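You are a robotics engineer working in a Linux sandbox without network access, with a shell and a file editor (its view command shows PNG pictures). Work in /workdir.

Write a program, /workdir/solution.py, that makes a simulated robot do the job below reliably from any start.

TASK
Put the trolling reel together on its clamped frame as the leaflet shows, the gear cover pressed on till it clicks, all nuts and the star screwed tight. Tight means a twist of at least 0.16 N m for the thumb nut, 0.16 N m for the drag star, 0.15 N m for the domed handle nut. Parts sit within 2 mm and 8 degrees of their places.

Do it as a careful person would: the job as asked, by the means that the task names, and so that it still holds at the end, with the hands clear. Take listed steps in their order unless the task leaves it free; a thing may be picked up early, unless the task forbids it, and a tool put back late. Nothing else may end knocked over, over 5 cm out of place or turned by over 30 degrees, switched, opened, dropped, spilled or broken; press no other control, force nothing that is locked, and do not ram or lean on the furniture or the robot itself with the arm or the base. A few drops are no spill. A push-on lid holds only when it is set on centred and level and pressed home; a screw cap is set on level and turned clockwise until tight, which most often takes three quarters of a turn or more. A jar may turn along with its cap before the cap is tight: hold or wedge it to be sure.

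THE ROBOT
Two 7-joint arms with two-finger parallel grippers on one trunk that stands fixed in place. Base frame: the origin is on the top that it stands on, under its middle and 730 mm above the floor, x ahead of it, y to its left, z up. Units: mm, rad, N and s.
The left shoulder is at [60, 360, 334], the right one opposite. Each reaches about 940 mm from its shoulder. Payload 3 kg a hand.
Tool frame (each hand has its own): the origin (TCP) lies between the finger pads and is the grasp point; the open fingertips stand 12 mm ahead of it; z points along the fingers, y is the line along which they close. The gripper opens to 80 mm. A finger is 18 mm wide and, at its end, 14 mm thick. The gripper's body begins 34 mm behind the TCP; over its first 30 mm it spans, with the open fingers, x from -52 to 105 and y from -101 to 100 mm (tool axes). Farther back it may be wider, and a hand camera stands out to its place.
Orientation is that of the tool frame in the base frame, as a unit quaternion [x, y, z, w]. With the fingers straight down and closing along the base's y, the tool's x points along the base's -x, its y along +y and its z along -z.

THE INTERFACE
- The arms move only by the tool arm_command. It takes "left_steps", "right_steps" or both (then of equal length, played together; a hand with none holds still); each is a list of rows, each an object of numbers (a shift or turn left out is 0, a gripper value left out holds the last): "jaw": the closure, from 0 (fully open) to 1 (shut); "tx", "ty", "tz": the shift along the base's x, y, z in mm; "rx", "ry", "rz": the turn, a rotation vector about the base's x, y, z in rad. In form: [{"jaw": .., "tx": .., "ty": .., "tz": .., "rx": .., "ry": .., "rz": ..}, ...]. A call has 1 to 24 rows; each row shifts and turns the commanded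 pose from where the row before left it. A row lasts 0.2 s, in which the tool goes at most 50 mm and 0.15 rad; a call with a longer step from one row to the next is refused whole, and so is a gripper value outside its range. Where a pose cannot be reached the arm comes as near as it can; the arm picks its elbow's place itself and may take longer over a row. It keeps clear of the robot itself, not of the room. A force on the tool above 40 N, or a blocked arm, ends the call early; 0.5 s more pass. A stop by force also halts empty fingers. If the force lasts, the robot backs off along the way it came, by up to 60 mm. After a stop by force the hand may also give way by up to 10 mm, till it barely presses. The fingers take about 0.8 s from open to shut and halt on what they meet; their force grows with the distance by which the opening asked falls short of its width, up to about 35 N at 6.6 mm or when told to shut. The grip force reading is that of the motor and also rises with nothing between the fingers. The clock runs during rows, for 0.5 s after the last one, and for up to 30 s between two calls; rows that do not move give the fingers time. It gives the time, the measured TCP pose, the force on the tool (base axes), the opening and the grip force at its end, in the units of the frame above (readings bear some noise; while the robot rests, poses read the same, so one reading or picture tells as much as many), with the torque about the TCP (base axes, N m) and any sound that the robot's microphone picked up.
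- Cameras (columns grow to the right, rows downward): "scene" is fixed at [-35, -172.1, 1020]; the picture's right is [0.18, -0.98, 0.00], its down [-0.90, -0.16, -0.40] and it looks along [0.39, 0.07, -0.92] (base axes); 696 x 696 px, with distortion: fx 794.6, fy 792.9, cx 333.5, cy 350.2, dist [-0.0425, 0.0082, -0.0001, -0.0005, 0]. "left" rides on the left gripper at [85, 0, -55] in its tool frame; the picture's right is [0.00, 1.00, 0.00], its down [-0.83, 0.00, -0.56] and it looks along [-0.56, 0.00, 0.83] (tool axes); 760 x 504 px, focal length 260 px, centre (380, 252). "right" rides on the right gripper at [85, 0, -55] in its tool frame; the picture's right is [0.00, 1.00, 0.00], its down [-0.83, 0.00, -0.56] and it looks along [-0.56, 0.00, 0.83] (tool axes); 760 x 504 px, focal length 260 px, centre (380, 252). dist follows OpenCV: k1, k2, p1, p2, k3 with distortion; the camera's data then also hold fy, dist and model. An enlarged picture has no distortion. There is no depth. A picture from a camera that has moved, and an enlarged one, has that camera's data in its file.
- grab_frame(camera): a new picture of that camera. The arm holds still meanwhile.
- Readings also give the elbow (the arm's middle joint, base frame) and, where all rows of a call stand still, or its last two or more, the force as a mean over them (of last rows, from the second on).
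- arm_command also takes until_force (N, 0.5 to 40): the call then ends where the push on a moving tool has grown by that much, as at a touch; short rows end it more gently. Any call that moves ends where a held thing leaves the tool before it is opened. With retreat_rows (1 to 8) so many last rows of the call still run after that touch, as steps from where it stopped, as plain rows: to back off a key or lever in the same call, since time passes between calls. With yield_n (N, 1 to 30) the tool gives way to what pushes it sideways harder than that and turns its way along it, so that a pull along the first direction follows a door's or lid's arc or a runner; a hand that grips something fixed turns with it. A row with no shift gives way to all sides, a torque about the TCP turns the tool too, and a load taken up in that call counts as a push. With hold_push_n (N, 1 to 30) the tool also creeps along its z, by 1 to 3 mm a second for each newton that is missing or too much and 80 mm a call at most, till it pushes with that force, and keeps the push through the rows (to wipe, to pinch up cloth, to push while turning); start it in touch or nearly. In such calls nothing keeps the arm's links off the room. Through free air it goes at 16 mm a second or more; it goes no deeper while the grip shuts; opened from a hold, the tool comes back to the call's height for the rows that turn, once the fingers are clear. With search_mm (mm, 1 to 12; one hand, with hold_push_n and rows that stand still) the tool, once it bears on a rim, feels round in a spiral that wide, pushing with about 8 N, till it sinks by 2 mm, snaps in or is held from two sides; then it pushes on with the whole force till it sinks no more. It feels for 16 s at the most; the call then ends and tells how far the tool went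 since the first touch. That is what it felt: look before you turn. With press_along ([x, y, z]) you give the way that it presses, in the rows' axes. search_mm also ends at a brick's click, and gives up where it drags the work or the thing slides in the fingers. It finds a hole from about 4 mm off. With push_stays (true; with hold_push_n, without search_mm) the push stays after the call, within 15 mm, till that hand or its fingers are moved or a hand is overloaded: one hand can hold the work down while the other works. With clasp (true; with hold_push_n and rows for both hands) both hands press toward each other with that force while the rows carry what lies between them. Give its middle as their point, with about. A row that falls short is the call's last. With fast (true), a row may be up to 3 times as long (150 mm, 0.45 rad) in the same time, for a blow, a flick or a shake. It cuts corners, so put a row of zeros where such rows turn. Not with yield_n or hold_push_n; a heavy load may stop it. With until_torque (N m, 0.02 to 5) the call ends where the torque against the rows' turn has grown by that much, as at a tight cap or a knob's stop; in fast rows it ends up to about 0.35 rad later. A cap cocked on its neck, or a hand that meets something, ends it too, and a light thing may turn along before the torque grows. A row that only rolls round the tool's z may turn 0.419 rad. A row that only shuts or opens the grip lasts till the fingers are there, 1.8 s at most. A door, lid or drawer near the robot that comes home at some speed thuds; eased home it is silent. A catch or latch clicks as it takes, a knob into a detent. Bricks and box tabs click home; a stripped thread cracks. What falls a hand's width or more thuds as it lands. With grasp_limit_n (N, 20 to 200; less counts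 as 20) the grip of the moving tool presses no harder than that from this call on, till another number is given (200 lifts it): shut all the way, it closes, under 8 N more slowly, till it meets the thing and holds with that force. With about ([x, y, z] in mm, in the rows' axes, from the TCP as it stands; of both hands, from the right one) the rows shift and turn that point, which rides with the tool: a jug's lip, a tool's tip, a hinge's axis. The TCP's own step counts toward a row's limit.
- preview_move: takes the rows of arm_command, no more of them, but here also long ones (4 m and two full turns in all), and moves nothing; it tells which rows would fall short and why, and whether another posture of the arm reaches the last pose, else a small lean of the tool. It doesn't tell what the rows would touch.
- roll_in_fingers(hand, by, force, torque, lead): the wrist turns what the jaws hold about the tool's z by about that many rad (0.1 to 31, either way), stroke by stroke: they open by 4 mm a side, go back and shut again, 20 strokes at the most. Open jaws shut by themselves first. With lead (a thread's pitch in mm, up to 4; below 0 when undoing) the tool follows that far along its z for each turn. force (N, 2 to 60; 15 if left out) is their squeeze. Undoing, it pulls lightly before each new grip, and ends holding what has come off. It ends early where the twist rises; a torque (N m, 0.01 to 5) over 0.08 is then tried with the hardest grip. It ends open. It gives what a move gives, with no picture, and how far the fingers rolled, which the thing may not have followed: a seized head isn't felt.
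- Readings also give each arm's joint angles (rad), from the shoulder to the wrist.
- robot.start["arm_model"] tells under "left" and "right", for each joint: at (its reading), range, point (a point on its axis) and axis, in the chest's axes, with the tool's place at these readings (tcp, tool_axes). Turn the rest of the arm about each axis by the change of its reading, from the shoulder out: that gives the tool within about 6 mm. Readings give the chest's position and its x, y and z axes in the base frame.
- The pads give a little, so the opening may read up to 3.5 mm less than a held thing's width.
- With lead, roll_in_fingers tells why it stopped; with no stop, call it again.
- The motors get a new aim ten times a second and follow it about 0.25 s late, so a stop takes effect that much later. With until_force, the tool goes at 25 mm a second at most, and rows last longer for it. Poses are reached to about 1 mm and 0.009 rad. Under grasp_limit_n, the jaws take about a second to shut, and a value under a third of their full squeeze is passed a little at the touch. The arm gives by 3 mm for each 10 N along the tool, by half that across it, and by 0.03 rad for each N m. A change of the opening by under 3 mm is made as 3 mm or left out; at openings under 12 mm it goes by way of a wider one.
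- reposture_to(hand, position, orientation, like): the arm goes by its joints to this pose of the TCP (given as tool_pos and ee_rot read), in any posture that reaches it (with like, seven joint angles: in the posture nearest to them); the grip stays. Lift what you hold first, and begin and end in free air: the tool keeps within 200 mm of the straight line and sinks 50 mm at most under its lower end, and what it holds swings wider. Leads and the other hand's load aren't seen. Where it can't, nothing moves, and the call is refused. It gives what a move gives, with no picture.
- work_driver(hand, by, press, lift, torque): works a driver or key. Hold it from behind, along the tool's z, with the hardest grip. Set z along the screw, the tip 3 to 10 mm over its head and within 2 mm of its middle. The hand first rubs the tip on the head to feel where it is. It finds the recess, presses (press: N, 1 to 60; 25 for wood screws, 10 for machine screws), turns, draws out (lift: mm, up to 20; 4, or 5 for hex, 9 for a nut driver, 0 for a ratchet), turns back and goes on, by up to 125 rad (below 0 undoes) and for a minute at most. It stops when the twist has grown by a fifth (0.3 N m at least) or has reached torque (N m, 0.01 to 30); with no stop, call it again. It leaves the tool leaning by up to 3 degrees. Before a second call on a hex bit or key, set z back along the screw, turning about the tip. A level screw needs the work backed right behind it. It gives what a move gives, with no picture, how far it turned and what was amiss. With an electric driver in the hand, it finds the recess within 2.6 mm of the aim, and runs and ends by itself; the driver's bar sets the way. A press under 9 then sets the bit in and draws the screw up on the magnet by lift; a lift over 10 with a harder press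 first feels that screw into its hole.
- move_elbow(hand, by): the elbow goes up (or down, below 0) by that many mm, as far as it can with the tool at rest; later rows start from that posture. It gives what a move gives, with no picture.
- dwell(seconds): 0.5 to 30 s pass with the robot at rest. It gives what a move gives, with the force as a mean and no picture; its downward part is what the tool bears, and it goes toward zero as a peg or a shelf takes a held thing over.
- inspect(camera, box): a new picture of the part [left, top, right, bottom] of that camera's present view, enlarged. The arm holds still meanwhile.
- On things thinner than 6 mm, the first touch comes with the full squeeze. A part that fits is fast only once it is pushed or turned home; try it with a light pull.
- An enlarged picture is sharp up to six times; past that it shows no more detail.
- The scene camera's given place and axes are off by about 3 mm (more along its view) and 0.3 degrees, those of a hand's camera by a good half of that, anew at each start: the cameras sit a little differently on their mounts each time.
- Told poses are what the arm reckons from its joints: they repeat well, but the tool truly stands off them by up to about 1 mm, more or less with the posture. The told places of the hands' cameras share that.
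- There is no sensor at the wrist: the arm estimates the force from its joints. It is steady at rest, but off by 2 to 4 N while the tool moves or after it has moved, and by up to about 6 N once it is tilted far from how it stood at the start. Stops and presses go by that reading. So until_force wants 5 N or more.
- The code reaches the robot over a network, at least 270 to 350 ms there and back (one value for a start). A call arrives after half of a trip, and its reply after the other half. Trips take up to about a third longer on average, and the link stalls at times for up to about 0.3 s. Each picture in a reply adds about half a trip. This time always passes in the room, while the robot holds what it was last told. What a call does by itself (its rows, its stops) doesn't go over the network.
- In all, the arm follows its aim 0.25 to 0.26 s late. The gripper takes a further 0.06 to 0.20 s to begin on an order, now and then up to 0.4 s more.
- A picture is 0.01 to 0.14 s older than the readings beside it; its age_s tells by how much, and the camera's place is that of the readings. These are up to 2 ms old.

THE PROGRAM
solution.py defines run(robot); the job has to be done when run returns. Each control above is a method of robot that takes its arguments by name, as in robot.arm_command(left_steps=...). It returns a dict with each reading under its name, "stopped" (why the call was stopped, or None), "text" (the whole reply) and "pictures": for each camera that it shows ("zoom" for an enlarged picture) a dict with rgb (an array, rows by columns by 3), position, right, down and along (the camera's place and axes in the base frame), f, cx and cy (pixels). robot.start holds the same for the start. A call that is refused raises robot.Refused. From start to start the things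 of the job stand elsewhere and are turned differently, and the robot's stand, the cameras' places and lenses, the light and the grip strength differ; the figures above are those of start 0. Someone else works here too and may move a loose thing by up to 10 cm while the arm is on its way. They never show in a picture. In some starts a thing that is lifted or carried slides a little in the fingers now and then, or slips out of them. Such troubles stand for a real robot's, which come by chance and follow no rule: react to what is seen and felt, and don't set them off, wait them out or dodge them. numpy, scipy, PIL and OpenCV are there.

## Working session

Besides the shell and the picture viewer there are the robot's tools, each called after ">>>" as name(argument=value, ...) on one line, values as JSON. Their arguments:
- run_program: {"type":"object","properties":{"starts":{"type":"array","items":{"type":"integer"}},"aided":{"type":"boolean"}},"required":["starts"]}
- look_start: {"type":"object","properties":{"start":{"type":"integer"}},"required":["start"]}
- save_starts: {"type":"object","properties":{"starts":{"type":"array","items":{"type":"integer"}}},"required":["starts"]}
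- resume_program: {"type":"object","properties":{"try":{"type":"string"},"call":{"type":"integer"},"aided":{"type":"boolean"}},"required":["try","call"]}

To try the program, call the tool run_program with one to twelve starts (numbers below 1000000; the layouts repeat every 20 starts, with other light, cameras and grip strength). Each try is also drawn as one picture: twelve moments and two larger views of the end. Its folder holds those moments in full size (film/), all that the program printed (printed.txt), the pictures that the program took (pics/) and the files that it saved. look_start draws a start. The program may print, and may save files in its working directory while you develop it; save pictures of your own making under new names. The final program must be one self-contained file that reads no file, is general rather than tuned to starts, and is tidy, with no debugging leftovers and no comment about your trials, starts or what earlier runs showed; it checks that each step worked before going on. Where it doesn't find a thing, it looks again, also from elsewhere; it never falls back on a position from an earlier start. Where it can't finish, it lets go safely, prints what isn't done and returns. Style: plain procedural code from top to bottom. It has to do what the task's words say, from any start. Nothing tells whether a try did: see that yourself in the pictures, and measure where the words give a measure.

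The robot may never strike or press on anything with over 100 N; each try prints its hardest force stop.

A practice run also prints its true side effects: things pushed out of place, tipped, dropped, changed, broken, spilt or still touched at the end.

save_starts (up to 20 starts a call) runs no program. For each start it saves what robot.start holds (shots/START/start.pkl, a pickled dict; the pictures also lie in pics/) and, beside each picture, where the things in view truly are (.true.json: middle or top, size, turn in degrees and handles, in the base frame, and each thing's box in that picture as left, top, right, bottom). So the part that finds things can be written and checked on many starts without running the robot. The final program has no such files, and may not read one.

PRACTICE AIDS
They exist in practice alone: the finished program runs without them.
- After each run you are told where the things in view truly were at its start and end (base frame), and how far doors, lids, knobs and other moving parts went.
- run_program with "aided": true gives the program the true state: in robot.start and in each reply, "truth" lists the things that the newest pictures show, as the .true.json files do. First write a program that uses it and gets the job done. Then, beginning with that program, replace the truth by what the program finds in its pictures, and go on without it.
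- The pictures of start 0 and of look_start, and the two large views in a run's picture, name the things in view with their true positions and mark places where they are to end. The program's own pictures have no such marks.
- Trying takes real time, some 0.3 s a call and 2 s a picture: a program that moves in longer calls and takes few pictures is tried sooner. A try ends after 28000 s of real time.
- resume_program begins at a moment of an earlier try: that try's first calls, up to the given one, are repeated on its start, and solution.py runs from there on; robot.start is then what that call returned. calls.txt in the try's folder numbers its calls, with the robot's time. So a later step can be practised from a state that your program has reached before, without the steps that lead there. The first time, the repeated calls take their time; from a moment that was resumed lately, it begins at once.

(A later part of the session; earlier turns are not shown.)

```bash
cd /workdir; cat dev/src/a_head.py dev/src/b_shapes.py dev/src/b_smap.py dev/src/c_fit.py
```

```text
"""Puts the trolling reel together on its clamped frame, in the order of the leaflet.

Every part is found by laying the edges of its model over pictures from the hand's camera. A part that lies
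badly is first stood upright on a free spot. Each part is looked at again before it is gripped, while it is held
and after it is put on. Lengths are in mm, angles in rad, poses are 4 x 4 matrices in the base frame.
"""
from itertools import product
from types import SimpleNamespace

import cv2
import numpy as np
from scipy.spatial.transform import Rotation

job = SimpleNamespace()  # what is known so far: readings, the frame's pose, the parts and the obstacle maps
DEG = np.pi / 180


class Setback(Exception):
    """A step did not work out."""


# ---------------------------------------------------------------------------------------------------- poses

def shift(x=0.0, y=0.0, z=0.0):
    pose = np.eye(4)
    pose[:3, 3] = x, y, z
    return pose


def turn(x=0.0, y=0.0, z=0.0):
    """The pose of a turn by the rotation vector (x, y, z)."""
    pose = np.eye(4)
    pose[:3, :3] = cv2.Rodrigues(np.array([x, y, z], float))[0]
    return pose


def placed(pose, points):
    return np.asarray(points, float) @ pose[:3, :3].T + pose[:3, 3]


def inverse(pose):
    return np.linalg.inv(pose)


def difference(start, goal):
    """The shift and the rotation vector that lead from one pose to another."""
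    return goal[:3, 3] - start[:3, 3], Rotation.from_matrix(goal[:3, :3] @ start[:3, :3].T).as_rotvec()


def yaw_of(pose):
    return np.arctan2(-pose[0, 1], pose[1, 1])


def norm(vectors):
    return np.linalg.norm(vectors, axis=-1)


def unit(vectors):
    return vectors / np.maximum(norm(vectors), 1e-9)[..., None]


def wrapped(angle, period=2 * np.pi):
    return (angle + period / 2) % period - period / 2


def grid(*axes):
    return np.stack(np.meshgrid(*axes, indexing="ij"), -1).reshape(-1, len(axes)).astype(float)


def downward(yaw, pitch=0.0):
    """The tool pointing down, pitched about its closing line. A pitch above zero lifts the camera's side."""
    return turn(z=yaw) @ turn(y=np.pi + pitch)



# ---------------------------------------------------------------------------------------------------- shapes

def circle(radius, x=0.0, y=0.0):
    angles = np.linspace(0, 2 * np.pi, 4 * int(np.clip(radius, 5, 20)), endpoint=False)
    return np.c_[x + radius * np.cos(angles), y + radius * np.sin(angles)]


def oblong(left, right, front, back):
    return np.array([[left, front], [right, front], [right, back], [left, back]], float)


def repeated(corners, count):
    """An outline made of the same corners all the way round."""
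    return np.vstack([np.dot(corners, turn(z=-2 * np.pi * step / count)[:2, :2]) for step in range(count)])


def hull(*outlines):
    return cv2.convexHull(np.vstack(outlines).astype(np.float32))[:, 0].astype(float)


def prism(low, high, *outlines, pose=np.eye(4)):
    """A block between two heights, with its edges and points on its skin. Outlines after the first are holes."""
    box = np.array([[*outlines[0].min(0), low], [*outlines[0].max(0), high]])
    mask = np.zeros((4 * np.ptp(box, axis=0)[:2] + 2).astype(int), np.uint8)
    cv2.fillPoly(mask, [np.rint(4 * (outline - box[0, :2]))[:, ::-1].astype(np.int32) for outline in outlines], 1)
    up, edges = np.array([0, 0, 1.0]), []  # a piece of edge is its middle, its run and the normals of its two faces
    spacing = np.clip(np.ptp(box, axis=0).max() / 16, 1.5, 4)
    for number, outline in enumerate(outlines):
        corners = np.c_[outline, np.zeros(len(outline))]
        sides = np.roll(corners, -1, 0) - corners
        normals = unit(np.cross(sides, up)) * (-1 if number else 1)
        for corner, side, normal, previous in zip(corners, sides, normals, np.roll(normals, 1, 0)):
            for start, run, other in ((low, side, -up), (high, side, up), (low, (high - low) * up, previous)):
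                count = max(1, round(norm(run) / spacing))
                edges += [[corner + start * up + (piece + 0.5) * run / count, run / count, normal, other] for piece in range(count)]
    edges = np.array(edges) @ pose[:3, :3].T
    edges[:, 0] += pose[:3, 3]
    faces = grid(*[np.arange(1, size, 8) for size in mask.shape]).astype(int)
    faces = faces[mask[tuple(faces.T)] > 0] / 4 + box[0, :2]
    skin = [edges[:, 0]] + [placed(pose, np.c_[faces, np.full(len(faces), z)]) for z in (low, high)]
    return SimpleNamespace(edges=edges, skin=np.vstack(skin), box=box, into=inverse(pose),
                           mask=cv2.erode(mask, np.ones((3, 3)), borderValue=0))


def thinned(points, spacing):
    return points[np.unique(np.rint(points / spacing), axis=0, return_index=True)[1]]


def solid(*prisms):
    skin = thinned(np.vstack([block.skin for block in prisms]), 1.5)
    middle = (skin.min(0) + skin.max(0)) / 2
    return SimpleNamespace(prisms=prisms, edges=np.vstack([block.edges for block in prisms]), skin=skin,
                           middle=middle, radius=norm(skin - middle).max())


def hidden(shape, points, eye):
    """Which of the points the shape hides from the eye, all in the shape's own frame."""
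    covered = np.zeros(len(points), bool)
    for block in shape.prisms:
        starts = placed(block.into, points)
        rays = placed(block.into, eye) - starts + 1e-6
        reach = (block.box[:, None] + [[[0.2]], [[-0.2]]] - starts) / rays
        enter, leave = reach.min(0).max(1).clip(0), reach.max(0).min(1).clip(None, 1)
        hit = enter < leave
        if hit.any():
            inside = starts[hit, :2] + rays[hit, :2] * np.linspace(enter[hit], leave[hit], 9)[..., None]
            index = np.rint(4 * (inside - block.box[0, :2])).astype(int)
            covered[hit] |= block.mask[index[..., 0], index[..., 1]].any(0)
    return covered


def seen_edges(shape, eye):
    """The shape's creases and outlines that show from the eye."""
    points, _, first, second = shape.edges.transpose(1, 0, 2)
    facing = [((eye - points) * normal).sum(1) > 0 for normal in (first, second)]
    edges = shape.edges[np.where((first * second).sum(1) < 0.85, facing[0] | facing[1], facing[0] ^ facing[1])]
    return edges[~hidden(shape, edges[:, 0], eye)]


# Each part has its origin under its hole and is turned as in the finished reel.
RODS = [(-51.0, 0.0), (8.86, 50.23), (8.86, -50.23)]
SHAFT = (30.0, 0.0)
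BLADE = np.array([(15, 19), (34, 24), (34, 32), (15, 37), (-15, 37), (-34, 32), (-34, 24), (-15, 19)], float)
SIDEWAYS = turn(z=np.pi / 2) @ turn(x=np.pi / 2)
SHAPES = {
    "stand": solid(prism(0, 22, oblong(-80, 80, -80, 80)), prism(22, 30, circle(57), circle(5.3))),
    "frame": solid(prism(29.9, 30, circle(55.8), circle(5.3)),
                   *[prism(30, 104.6, circle(2.5, *rod)) for rod in RODS],
                   *[prism(30, 37, circle(2, -51, y)) for y in (-11, 11)]),
    "foot": solid(prism(0, 56, oblong(-5.8, 5.8, -17, 17), circle(2.9), circle(2.4, 0, 11), circle(2.4, 0, -11)),
                  prism(20, 36, oblong(-13.3, -5.8, -12, 12)), prism(-16.3, -13.3, BLADE, pose=SIDEWAYS)),
    "pillar": solid(prism(0, 56, circle(6), circle(2.9))),
    "spool": solid(prism(0, 10, circle(5)), prism(10.5, 12, circle(43)), prism(12, 59, circle(38.5)),
                   prism(59, 61, circle(43)), prism(61, 63, circle(9)), prism(63, 91, circle(5))),
    "head plate": solid(prism(3, 5, circle(60)), prism(0, 8, circle(55.8), circle(5.3), *[circle(2.9, *rod) for rod in RODS]),
                        prism(8, 9.5, circle(9, *SHAFT)),
                        prism(9.5, 54, circle(5, *SHAFT)), prism(54, 70, circle(3.1, *SHAFT))),
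    "thumb nut": solid(prism(0, 4.2, circle(7)), prism(4.2, 14, circle(10.7), circle(2.9))),
    "main gear": solid(prism(0, 10, circle(22), circle(5.3))),
    "pinion": solid(prism(0, 14, circle(8.2), circle(5.3))),
    "black washer": solid(prism(0.4, 2.2, circle(18), circle(5.5))),
    "steel washer": solid(prism(0, 2.5, circle(16), circle(5.5))),
    "sleeve": solid(prism(0, 16, circle(8), circle(5.3))),
    "cover": solid(prism(0, 24, hull(circle(27.3), circle(14, -30)), circle(8.5))),
    "star": solid(prism(0, 10, repeated([(10.8, -6), (25.5, -3), (28, 0), (25.5, 3)], 6), circle(5.3))),
    "handle": solid(prism(0, 5, hull(circle(8, 0, 48), circle(8, 0, -48)), oblong(-3.4, 3.4, -3.4, 3.4)),
                    *[prism(9, 26.5, circle(8.7, 0, y)) for y in (-48, 48)]),
    "domed nut": solid(prism(-0.1, 0, circle(3.1)), prism(0, 13.5, circle(10.7)), prism(13.5, 17.5, circle(0.2))),
}
COUNTS = {"pillar": 2, "thumb nut": 3}
TEETH = {  # the number of teeth and the toothed face
    "main gear": (42, solid(prism(9.9, 10, repeated([(21, -0.9), (22.7, -0.45), (22.7, 0.45), (21, 0.9)], 42), circle(5.3)))),
    "pinion": (14, solid(prism(13.9, 14, repeated([(7.2, -0.95), (9, -0.5), (9, 0.5), (7.2, 0.95)], 14), circle(5.3)))),
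}
# The turn about its own axis after which a part looks the same again, and the turns that lay it on its side.
PERIODS = {"stand": 90, "foot": 360, "head plate": 360, "cover": 360, "star": 60, "handle": 180}
LYING = {"foot": (90, -90), "handle": (90,), "pillar": (90,), "thumb nut": (90,), "pinion": (90,), "sleeve": (90,),
         "domed nut": (90,)}
TALL = ("foot", "pillar")
REVERSIBLE = ("foot", "pillar", "pinion", "sleeve", "main gear", "black washer", "steel washer", "star")  # alike at both ends
# How each part looks: from and to which warmth (red against blue), and from and to which brightness.
BRASS, BLACK, PALE = (0.5, 1, 0, 256), (-1, 0.35, 0, 70), (-1, 0.35, 75, 256)
TINTS = {"stand": (0.15, 1, 0, 256), "thumb nut": BRASS, "main gear": BRASS, "star": BRASS, "head plate": BRASS, "cover": BLACK, "black washer": BLACK,
         "steel washer": PALE, "sleeve": PALE, "domed nut": (-1, 0.4, 0, 256), "pinion": (-1, 0.35, 0, 256),
         "handle": (-1, 0.45, 0, 110), "foot": (-1, 0.5, 0, 190), "pillar": (-1, 0.6, 0, 256), "spool": (-1, 1, 0, 256)}
DARK_SPOTS = {"foot": [(0, y, 55) for y in (-11, 0, 11)], "pillar": [(0, 0, 55)], "thumb nut": [(0, 0, 13)],
              "pinion": [(0, 0, 12)], "handle": [(0, -48, 18), (0, 48, 18)]}


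# ---------------------------------------------------------------------------------------------------- the workplace

MAP_CORNER, MAP_CELL, MAP_SHAPE = np.array([-300, -1200]), 2.0, (650, 1200)
# The furniture round the frame, in the frame's axes: left, right, front, back and height of each block.
FURNITURE = [(-140, 172, 102, 225, 8), (-140, 170, -353, -91, 8), (-140, 172, 302, 900, 8),  # boards
             (-130, 150, 318, 900, 40), (-10, 900, -900, -405, 180),  # the neighbour's things and the bench
             (-80, 80, -80, 80, 22), (-122, -92, -131, -123, 16), (-122, -92, -207, -199, 16)]  # frame's base, ribs
# Round fixtures: place, radius and height of the pegs, the spool's stand and the frame's clamps.
PEGS = [(-10, -235, 4, 26), (-10, -322, 4, 26), (10, 125, 4, 28), (10, 190, 4, 28), (145, 165, 3, 20), (75, 125, 3, 20),
        (75, 190, 3, 20), (110, -305, 20, 20), *[(x, y, 16, 42) for x in (-49, 49) for y in (-49, 49)]]
LEAFLETS = [(-276, 150), (440, 900)]  # each leans away from its foot, between two sides
LEAFLET_FOOT, LEAFLET_SLOPE, LEAFLET_TOP = 184, 1.73, 275


def cells(points):
    index = np.rint((points[..., :2] - MAP_CORNER) / MAP_CELL).astype(int)
    return index[..., 0].clip(0, MAP_SHAPE[0] - 1), index[..., 1].clip(0, MAP_SHAPE[1] - 1)


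def widened(heights, margin):
    size = 2 * round(margin / MAP_CELL) + 1
    return cv2.dilate(heights, cv2.getStructuringElement(cv2.MORPH_ELLIPSE, (size, size)))


def map_spots():
    return (MAP_CORNER + MAP_CELL * grid(*map(np.arange, MAP_SHAPE))).reshape(*MAP_SHAPE, 2)


def robot_map():
    """The height of the robot's own post, mast and feet, and of the scene camera where that stands low."""
    spots, camera = map_spots(), job.robot.start["pictures"]["scene"]["position"]
    x, y = spots[..., 0], np.abs(spots[..., 1])
    return np.select([(x < -10) & (y < 30), (norm(spots - camera[:2]) < 100) & (camera[2] < 750),
                      (np.hypot(x - 60, y - 360) < 88) | ((x < 50) & (np.abs(y - 360) < 98)),
                      (norm(spots) < 35) | ((np.abs(x) < 72) & (y < 27)), norm(spots) < 52], [900, 900, 420, 108, 52]).astype(np.float32)


def fixture_map(pegs):
    """The height of all that stands fixed: the robot and the furniture round the frame."""
    x, y = np.moveaxis((map_spots() - job.frame[:2, 3]) @ job.frame[:2, :2], 2, 0)
    blocks = [(height, (x > left) & (x < right) & (y > front) & (y < back)) for left, right, front, back, height in FURNITURE]
    blocks += [(height, np.hypot(x - peg_x, y - peg_y) < radius) for peg_x, peg_y, radius, height in pegs]
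    blocks += [(np.minimum((x - LEAFLET_FOOT) * LEAFLET_SLOPE, LEAFLET_TOP), (y > front) & (y < back)) for front, back in LEAFLETS]
    heights = robot_map()
    for height, where in blocks:
        np.maximum(heights, height * where, out=heights, casting="unsafe")
    return heights


# ---------------------------------------------------------------------------------------------------- pictures

BRIGHTNESS = np.log(np.arange(256, dtype=np.float32) + 16)


def view_of(picture, camera):
    """A picture with its camera's told pose. The camera's name picks the correction of that pose."""
    pose = shift(*(picture["position"] + job.biases[camera]))
    pose[:3, :3] = Rotation.from_matrix(np.transpose([picture[axis] for axis in ("right", "down", "along")])).as_matrix()
    levels = [np.ascontiguousarray(picture["rgb"], np.uint8)]
    for _ in range(3):
        levels.append(cv2.pyrDown(levels[-1]))
    return SimpleNamespace(told=pose, camera=camera, f=picture["f"], centre=np.array([picture["cx"], picture["cy"]]) - 0.5,
                           levels=levels, size=np.array(levels[0].shape[1::-1]), blockers=[])


def eye_of(view):
    return view.told @ job.mounts[view.camera]


def pixels(view, local):
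    """Where points in the camera's frame lie in the picture."""
    return view.centre + view.f * local[..., :2] / np.maximum(local[..., 2:], 1)


def in_picture(view, spots, border=3):
    return ((spots > border) & (spots < view.size - border)).all(-1)


def colours(view, spots, level=0):
    return cv2.remap(view.levels[level], (spots / 2 ** level).astype(np.float32), None, cv2.INTER_LINEAR,
                     borderMode=cv2.BORDER_REPLICATE)


def edges_in(view, shape, pose, others=()):
    """The shape's edges that a view shows. Others are pairs of a shape and its pose that may be in the way."""
    eye = eye_of(view)
    edges = seen_edges(shape, placed(inverse(pose), eye[:3, 3]))
    edges = edges[in_picture(view, pixels(view, placed(inverse(eye) @ pose, edges[:, 0])))]
    for other, place in [*others, *view.blockers]:
        edges = edges[~hidden(other, placed(inverse(place) @ pose, edges[:, 0]), placed(inverse(place), eye[:3, 3]))]
    return edges


def probe(view, pose, edges, reach):
    """Looks for the picture's edges across those of the model, up to the reach.

    Gives for each piece of edge its place and the way across it in the camera's frame, its length in the picture,
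    and how far off in mm the picture's edges lie, with their worth from 0 to 1.
    """
    into = inverse(eye_of(view)) @ pose
    local = placed(into, edges[:, 0])
    spots = pixels(view, local)
    runs = pixels(view, local + edges[:, 1] @ into[:3, :3].T) - spots
    along = unit(runs)
    across = along[:, ::-1] * [1, -1]
    grain = np.median(local[:, 2]) / view.f
    step = max(reach / grain / 6, 0.7)
    level = int(np.clip(np.log2(step) + 0.3, 0, 3))
    count = int(np.ceil(reach / grain / step)) + 2
    offsets = step * np.arange(-count, count + 1)
    lines = spots[:, None] + offsets[:, None] * across[:, None]
    sides = [BRIGHTNESS[colours(view, lines + side * max(step, 1.2) * along[:, None], level)] for side in (-1, 0, 1)]
    profile = sum(sides) / 3
    strength = norm(profile[:, 2:] - profile[:, :-2]) - 0.7 * norm(sides[2] - sides[0])[:, 1:-1]
    before, middle, after = strength[:, :-2], strength[:, 1:-1], strength[:, 2:]
    between = (0.5 * (after - before) / np.maximum(2 * middle - before - after, 1e-6)).clip(-1, 1)
    peak = (middle >= before) & (middle > after) & (middle > 0)
    return SimpleNamespace(local=local, ways=np.c_[across, -(across * local[:, :2]).sum(1) / local[:, 2]], lengths=norm(runs),
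                           misses=(offsets[2:-2] + step * between) * local[:, 2:] / view.f,
                           worth=peak * middle ** 2 / (middle ** 2 + 0.12 ** 2))


def fit(shape, pose, views, spread, reaches, others=(), axes=np.eye(3), mount=False):
    """Moves the shape till its edges lie on those of the views, and gives that pose.

    The spread tells how far the pose may be off along and about the axes. With mount, the camera's own place on
    the hand is corrected too.
    """
    firmness = 1 / np.r_[spread, np.array([2, 2, 2, 0.005, 0.005, 0.005]) if mount else np.full(6, 1e-6)] ** 2
    total = np.zeros(12)
    for reach in reaches:
        shown = [(view, edges_in(view, shape, pose, others)) for view in views]
        for _ in range(3):
            normal, pull, middle = np.diag(firmness), -firmness * total, placed(pose, shape.middle)
            for view, edges in [pair for pair in shown if len(pair[1]) > 5]:
                found, eye = probe(view, pose, edges, reach), eye_of(view)
                worth = found.worth ** 2 * np.exp(-(found.misses / reach) ** 2)
                misses = found.misses[np.arange(len(edges)), worth.argmax(1)]
                weights = worth.max(1) / (1 + (3 * misses / reach) ** 2) * found.lengths / found.lengths.sum() * 600 / reach ** 2
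                turned = found.ways @ eye[:3, :3].T
                slopes = np.c_[turned @ axes, np.cross(placed(eye, found.local) - middle, turned) @ axes,
                               -found.ways, -np.cross(found.local, found.ways)]
                normal += slopes.T @ (slopes * weights[:, None])
                pull += slopes.T @ (weights * misses)
            step = np.linalg.solve(normal, pull)
            total += step
            pose = shift(*(middle + axes @ step[:3])) @ turn(*(axes @ step[3:6])) @ shift(*-middle) @ pose
            if mount:
                job.mounts[views[0].camera] = job.mounts[views[0].camera] @ shift(*step[6:9]) @ turn(*step[9:])
    return pose
```

```bash
cd /workdir; cat dev/src/d_arm.py
```

```text
# ---------------------------------------------------------------------------------------------------- the arm

HANDS = ("right", "left")
CAMERA = np.array([[0, -0.8266, -0.5628, 85], [1, 0, 0, 0], [0, -0.5628, 0.8266, -55], [0, 0, 0, 1]])
HAND_BOXES = [((-21, -101, -64), (21, 101, -34)), ((-32, -103, -104), (32, 103, -50)), ((-52, -22, -104), (-21, 22, -45)),
              ((32, -8, -92), (70, 8, -58)), ((66, -14, -80), (105, 14, -36))]
FINGER_BOXES = [((-9, 0, -8), (9, 14, 12)), ((-10.5, 5, -20), (10.5, 20, -8)), ((-10.5, 5, -34), (10.5, 27, -20))]
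HAND_CORNERS = np.array([(0, -100, -70), (0, 100, -70), (100, 0, -60), (0, 0, 0)])
MARGINS = (2, 4, 8, 16)  # clearances that a pose is graded by


def call(name, **given):
    try:
        reply = getattr(job.robot, name)(**given)
    except job.robot.Refused as reason:
        raise Setback(f"the robot refused: {reason}") from None
    if "left_tool_pos" in reply:
        job.readings = reply
    job.clicked |= "snap" in reply["text"].partition("heard:")[2].partition("\n")[0]
    return reply


def reading(name):
    return np.array(job.readings[f"{job.hand}_{name}"], float)


def tool():
    pose = shift(*(reading("tool_pos") + job.biases[job.hand]))
    pose[:3, :3] = Rotation.from_quat(reading("ee_rot")).as_matrix()
    return pose


def other_hand():
    return HANDS[1 - HANDS.index(job.hand)]


def shoulder(hand):
    return np.add(job.arms[hand]["point"][0], job.chest)


def chain(joints):
    """For rows of joint angles: the joints' axes, points on them and the tool's poses."""
    arm = job.arms[job.hand]
    poses = np.tile(shift(*job.chest), (len(joints), 1, 1))
    axes, points = [], []
    for angles, axis, point in zip((joints - arm["at"]).T, unit(np.array(arm["axis"])), np.array(arm["point"])):
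        axes.append(poses[:, :3, :3] @ axis)
        points.append(poses[:, :3, :3] @ point + poses[:, :3, 3])
        step = np.tile(np.eye(4), (len(joints), 1, 1))
        step[:, :3, :3] = Rotation.from_rotvec(np.outer(angles, axis)).as_matrix()
        step[:, :3, 3] = point - step[:, :3, :3] @ point
        poses = poses @ step
    home = shift(*arm["tcp"])
    home[:3, :3] = np.transpose(arm["tool_axes"])
    return np.stack(axes, 1), np.stack(points, 1), poses @ home


def postures(poses):
    """Joint angles with the elbow up for tool poses, and whether they reach them with some travel to spare."""
    poses = np.reshape(poses, (-1, 4, 4))
    side = 1 if job.hand == "right" else -1
    wrist = poses[:, :3, 3] - 207 * poses[:, :3, 2] - shoulder(job.hand)
    bearing = np.arctan2(wrist[:, 1], wrist[:, 0])
    joints = np.tile([0, 0.1, 0, 2.1, 0, 0.9, 0], (len(poses), 1))
    joints[:, 0] = side * bearing
    joints[:, 6] = side * (bearing - np.arctan2(-poses[:, 0, 1], poses[:, 1, 1]))
    for _ in range(20):
        axes, points, reached = chain(joints)
        error = np.c_[(poses - reached)[:, :3, 3] / 300,
                      Rotation.from_matrix(poses[:, :3, :3] @ reached[:, :3, :3].transpose(0, 2, 1)).as_rotvec(),
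                      -joints[:, 2]]
        slopes = np.concatenate([np.cross(axes, reached[:, None, :3, 3] - points) / 300, axes,
                                 np.tile(np.eye(7)[:, 2:3], (len(poses), 1, 1))], 2)
        step = np.linalg.solve(slopes @ slopes.transpose(0, 2, 1) + 1e-3 * np.eye(7), slopes @ error[..., None])[..., 0]
        joints += step / np.maximum(1, np.abs(step).max(1, keepdims=True) / 0.5)
    low, high = np.transpose(job.arms[job.hand]["range"])
    middle = (low[6] + high[6]) / 2
    joints[:, 6] = middle + wrapped(joints[:, 6] - middle)
    inside = (joints > low + [0.1, 0.1, 0, 0.35, 1.0, 0.7, 0.08]) & (joints < high - [0.1, 0.1, 0, 0.07, 1.0, 0.1, 0.08])
    return joints, inside.all(1) & (norm(error) < 0.01)


def box_skin(low, high, spacing):
    points = grid(*[np.linspace(a, b, int(np.ceil((b - a) / spacing)) + 1) for a, b in zip(low, high)])
    return points[((points == low) | (points == high)).any(1)]


def finger_boxes(opening, spared=0.0):
    """The boxes of both fingers, without a layer of their inner sides. A pair of openings gives all that they sweep."""
    boxes = np.array(FINGER_BOXES, float)
    boxes[..., 1] = boxes[..., 1].clip(spared) + np.divide(opening, 2)
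    return np.sort(np.vstack([boxes, boxes * [1, -1, 1]]), 1)


HAND_POINTS = np.vstack([box_skin(*box, 6) for box in HAND_BOXES] + [prism(-160, -104, circle(45)).edges[::2, 0]])


def update_maps(without=None):
    """Draws the obstacle maps anew from the fixtures and the parts, each widened by its margin."""
    job.heights = job.fixed.copy()
    for part in job.parts + job.reel:
        if part is not without:
            points = body(part)
            np.maximum.at(job.heights, cells(points), points[:, 2])
    job.maps = {margin: widened(np.maximum(job.heights, job.unseen), margin) for margin in MARGINS}
    job.link_maps = {}
    for hand in HANDS:
        (foot_x, foot_y), others = cells(shoulder(hand)), job.maps[16].copy()
        others[:foot_x + 56, foot_y - 60:foot_y + 60] = 0  # the arm keeps its links off its own foot by itself
        job.link_maps[hand] = cv2.dilate(others, np.ones((41, 41)))


def headroom(heights, poses, points):
    """How far the lowest of the points stays above the height map, for each pose."""
    gaps = []
    for some in np.array_split(poses, 1 + len(poses) // 64):
        world = points @ some[:, :3, :3].transpose(0, 2, 1) + some[:, None, :3, 3]
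        gaps.append((world[..., 2] - heights[cells(world)]).min(1))
    return np.concatenate(gaps)


def arm_clear(poses, joints):
    """In which of the poses the arm's links pass all obstacles, and the hand keeps away from the other shoulder."""
    points = chain(joints)[1]
    links = np.stack([poses[:, :3, 3] - 210 * poses[:, :3, 2]]
                     + [points[:, 3] + share * (points[:, 4] - points[:, 3]) for share in (0.25, 0.5, 0.75, 1)], 1)
    corners = HAND_CORNERS @ poses[:, :3, :3].transpose(0, 2, 1) + poses[:, None, :3, 3]
    return ((links[..., 2] - job.link_maps[job.hand][cells(links)] > 60).all(1)
            & (norm(links[..., :2] - shoulder(other_hand())[:2]) > 200).all(1)
            & (norm((corners - shoulder(other_hand())) * [1, 1, 0.8]) > 160).all(1))


def clearance(poses, joints, opening, load=None):
    """The widest of MARGINS by which hand, arm and load pass all obstacles in each pose, or 0."""
    free = arm_clear(poses, joints)
    grade = np.zeros(len(poses))
    for margin in MARGINS:
        fingers = np.vstack([box_skin(*box, 4) for box in finger_boxes(opening, min(margin + 1.5, 13))])
        for shape, above in ((fingers, -0.6 if margin < 16 else 8), (HAND_POINTS, min(margin, 8)), (load, min(margin, 8))):
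            if shape is not None and free.any():
                free[free] = headroom(job.maps[margin], poses[free], shape) > above
        grade[free] = margin
    return grade


def graded(poses, opening, load=None):
    """The postures for an array of poses of any shape, and their clearances, which are 0 out of reach."""
    flat = np.reshape(poses, (-1, 4, 4))
    joints, reached = postures(flat)
    grade = np.zeros(len(flat))
    if reached.any():
        grade[reached] = clearance(flat[reached], joints[reached], opening, load)
    return joints.reshape(*np.shape(poses)[:-2], 7), grade.reshape(np.shape(poses)[:-2])


def effort(poses, joints):
    """A cost for going to each pose. It grows with the joints' travel, near the elbow's limits and with each failure near that pose."""
    cost = np.abs(joints - reading("joint angles")).max(1) / 4 + 6 * (0.75 - joints[:, 3]).clip(0) + 30 * (joints[:, 3] - 2.9).clip(0)
    for hand, failed in job.failures:
        near = (norm(poses[:, :3, 3] - failed[:3, 3]) < 60) & (norm(poses[:, :3, 0] - failed[:3, 0]) < 0.6)
        cost += 3 * (hand == job.hand) * near * (1 + (norm(poses[:, :3, 2] - failed[:3, 2]) < 0.1))
    return cost


def row_count(start, goal, pace=48.0, twist=0.145):
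    move, spin = difference(start, goal)
    return max(norm(move) / pace, norm(spin) / twist)


def rows_between(start, goal, pace=48.0, twist=0.145):
    count = max(1, int(np.ceil(row_count(start, goal, pace, twist))))
    return [dict(zip(("tx", "ty", "tz", "rx", "ry", "rz"), np.hstack(difference(start, goal)) / count)) for _ in range(count)]


def rows_down(depth, pace):
    return rows_between(np.eye(4), shift(z=-depth), pace)


def jaw_row(opening):
    return {"jaw": 1 - min(opening, 80) / 80}


def play(rows, **how):
    """Runs rows of any number. The reply is that of the last call; a stop ends them."""
    for first in range(0, len(rows), 24):
        reply = call("arm_command", **{job.hand + "_steps": rows[first:first + 24]}, **how)
        if reply["stopped"]:
            break
    return reply


def checked(reply):
    if reply["stopped"]:
        raise Setback(f"the hand was stopped: {reply['stopped']}")


def settle(goal):
    """Takes the tool straight to a pose nearby, and corrects it till it is there."""
    for share in (1, 0.6, 0.5):
        checked(play([{key: share * value for key, value in row.items()} for row in rows_between(tool(), goal)]))
        move, spin = difference(tool(), goal)
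        if norm(move[:2]) < 0.6 and norm(spin) < 0.009:
            break
    if norm(move) > 3 or norm(spin) > 0.04:
        raise Setback("the hand fell short of its pose")


def corner(pose, joints, height):
    """A clear pose at the height over the given one, and its posture. Near a shoulder it lies farther out."""
    if pose[2, 3] >= height:
        return pose, joints
    own, other = [unit((pose[:3, 3] - shoulder(hand)) * [1, 1, 0]) for hand in (job.hand, other_hand())]
    asides = [out * way for out in (0, 15, 30, 50, 80) for way in (own, other, -own, unit(own + other))]
    poses = np.array([shift(*(aside + [0, 0, height - pose[2, 3]])) @ pose for aside in asides])
    found, reached = postures(poses)
    reached &= (np.abs(found[:, 6] - joints[6]) < 2) & arm_clear(poses, found)
    return (poses[reached.argmax()], found[reached.argmax()]) if reached.any() else (pose, joints)


def swing(first, last):
    """The tool's poses, about a row apart, while the joints go evenly from one posture to another."""
    poses = chain(np.linspace(first, last, 21))[2]
    count = 20 * max(row_count(*pair) for pair in zip(poses, poses[1:]))
    return list(chain(np.linspace(first, last, int(1.1 * count) + 2)[1:])[2])


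def passable(poses):
    """Whether the robot itself finds that the tool can go through the poses."""
    poses = [tool(), poses[0], *poses[1:-2][::1 + len(poses) // 20], *poses[-2:]]
    rows = [rows_between(*pair, 4000, 4)[0] for pair in zip(poses, poses[1:])]
    return "fall short" not in call("preview_move", **{job.hand + "_steps": rows})["text"]


def route(start, goal, opening, load):
    """The lowest clear way up, across by the joints and down: the poses from its first corner to its second."""
    first, last = reading("joint angles"), postures(goal)[0][0]
    lowest = 0
    if norm(goal[:2, 3] - start[:2, 3]) > 130:  # a long way also passes over parts that may have been moved into it
        lowest = max([body(part)[:, 2].max() for part in job.parts] + [45]) + 12 + (15 if load is None else load[:, 2].max())
    for margin, height in product((16, 4), lowest + np.array([0, 40, 70, 110, 150, 190, 230, 280, 340, 400])):
        (lifted, second), (above, third) = corner(start, first, height), corner(goal, last, height)
        sweep = np.vstack([np.linspace(first, second, 20), np.linspace(third, last, 20),
                           np.linspace(second, third, 8 + int(40 * np.abs(third - second).max()))])
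        poses = np.vstack([np.linspace(start, lifted, 20), np.linspace(above, goal, 20), chain(sweep[40:])[2]])
        aside = [norm(poses[:, :2, 3] - end[:2, 3]) + 100 * norm(poses[:, :3, 0] - end[:3, 0]) for end in (start, goal)]
        needed = np.select([aside[0] < 5, np.minimum(*aside) < 30], [0, 2], margin)
        grades = np.r_[clearance(poses[:20], sweep[:20], reading("grip_width"), load), clearance(poses[20:], sweep[20:], opening, load)]
        if (grades >= needed).all():
            across = [lifted, *swing(second, third)[:-1], above]
            if passable([*across, goal]):
                return across
    raise Setback("there is no clear way for the hand")


def raise_elbow():
    if chain(postures(tool())[0])[1][0, 3, 2] - reading("elbow")[2] > 30:
        checked(call("move_elbow", hand=job.hand, by=300))


def travel(goal, opening=None):
    """Takes the tool to a pose by a clear way, with what it holds. Empty fingers go to the opening as it sets off."""
    job.aim, start = goal, tool()
    load = placed(inverse(job.held.grip), thinned(SHAPES[job.held.part.kind].skin, 3)) if job.held else None
    poses = route(start, goal, opening or reading("grip_width"), load)
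    rows = rows_between(start, poses[0]) if poses[0][2, 3] > start[2, 3] else []
    if opening and abs(opening - reading("grip_width")) > 2:
        rows.append(jaw_row(opening))
    if rows:
        checked(play(rows))
    checked(play([row for pair in zip(poses, poses[1:]) for row in rows_between(*pair)]))
    raise_elbow()
    if row_count(tool(), poses[-1]) > 0.1:
        settle(poses[-1])
    if poses[-1][2, 3] > goal[2, 3]:
        checked(play(rows_between(tool(), goal)))


def travel_to_best(poses, costs, opening=None, margin=4):
    """Goes to the cheapest of the poses that the hand can get to, and gives its number."""
    joints, grade = graded(poses, opening or reading("grip_width"))
    for _ in range(6):
        total = np.where(grade >= margin, costs + effort(poses, joints) + 8 / np.maximum(grade, 1), np.inf)
        if np.isinf(total.min()):
            break
        try:
            travel(poses[total.argmin()], opening)
            return total.argmin()
        except Setback:
            job.failures.append((job.hand, job.aim))
            grade[total.argmin()] = 0
            if job.readings["stopped"]:
                raise
    raise Setback("the hand found no place to go to")


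def park():
    """Takes the working hand out of the way, to its own side, and farther back if the frame stands close to its shoulder."""
    side, foot = 1 if job.hand == "left" else -1, shoulder(job.hand)[:2]
    places = [(115, 600, 350)] * int(norm(job.frame[:2, 3] - foot) < 350) + [(bearing, 400, 400) for bearing in (85, 70, 55, 40, 25)]
    poses = [shift(*foot, height) @ turn(z=side * bearing * DEG) @ shift(x=out) @ downward(0) for bearing, out, height in places]
    travel_to_best(np.array(poses), 2.0 * np.arange(len(poses)), margin=16)


def use(hand):
    if hand != job.hand:
        park()
        job.hand = hand
```

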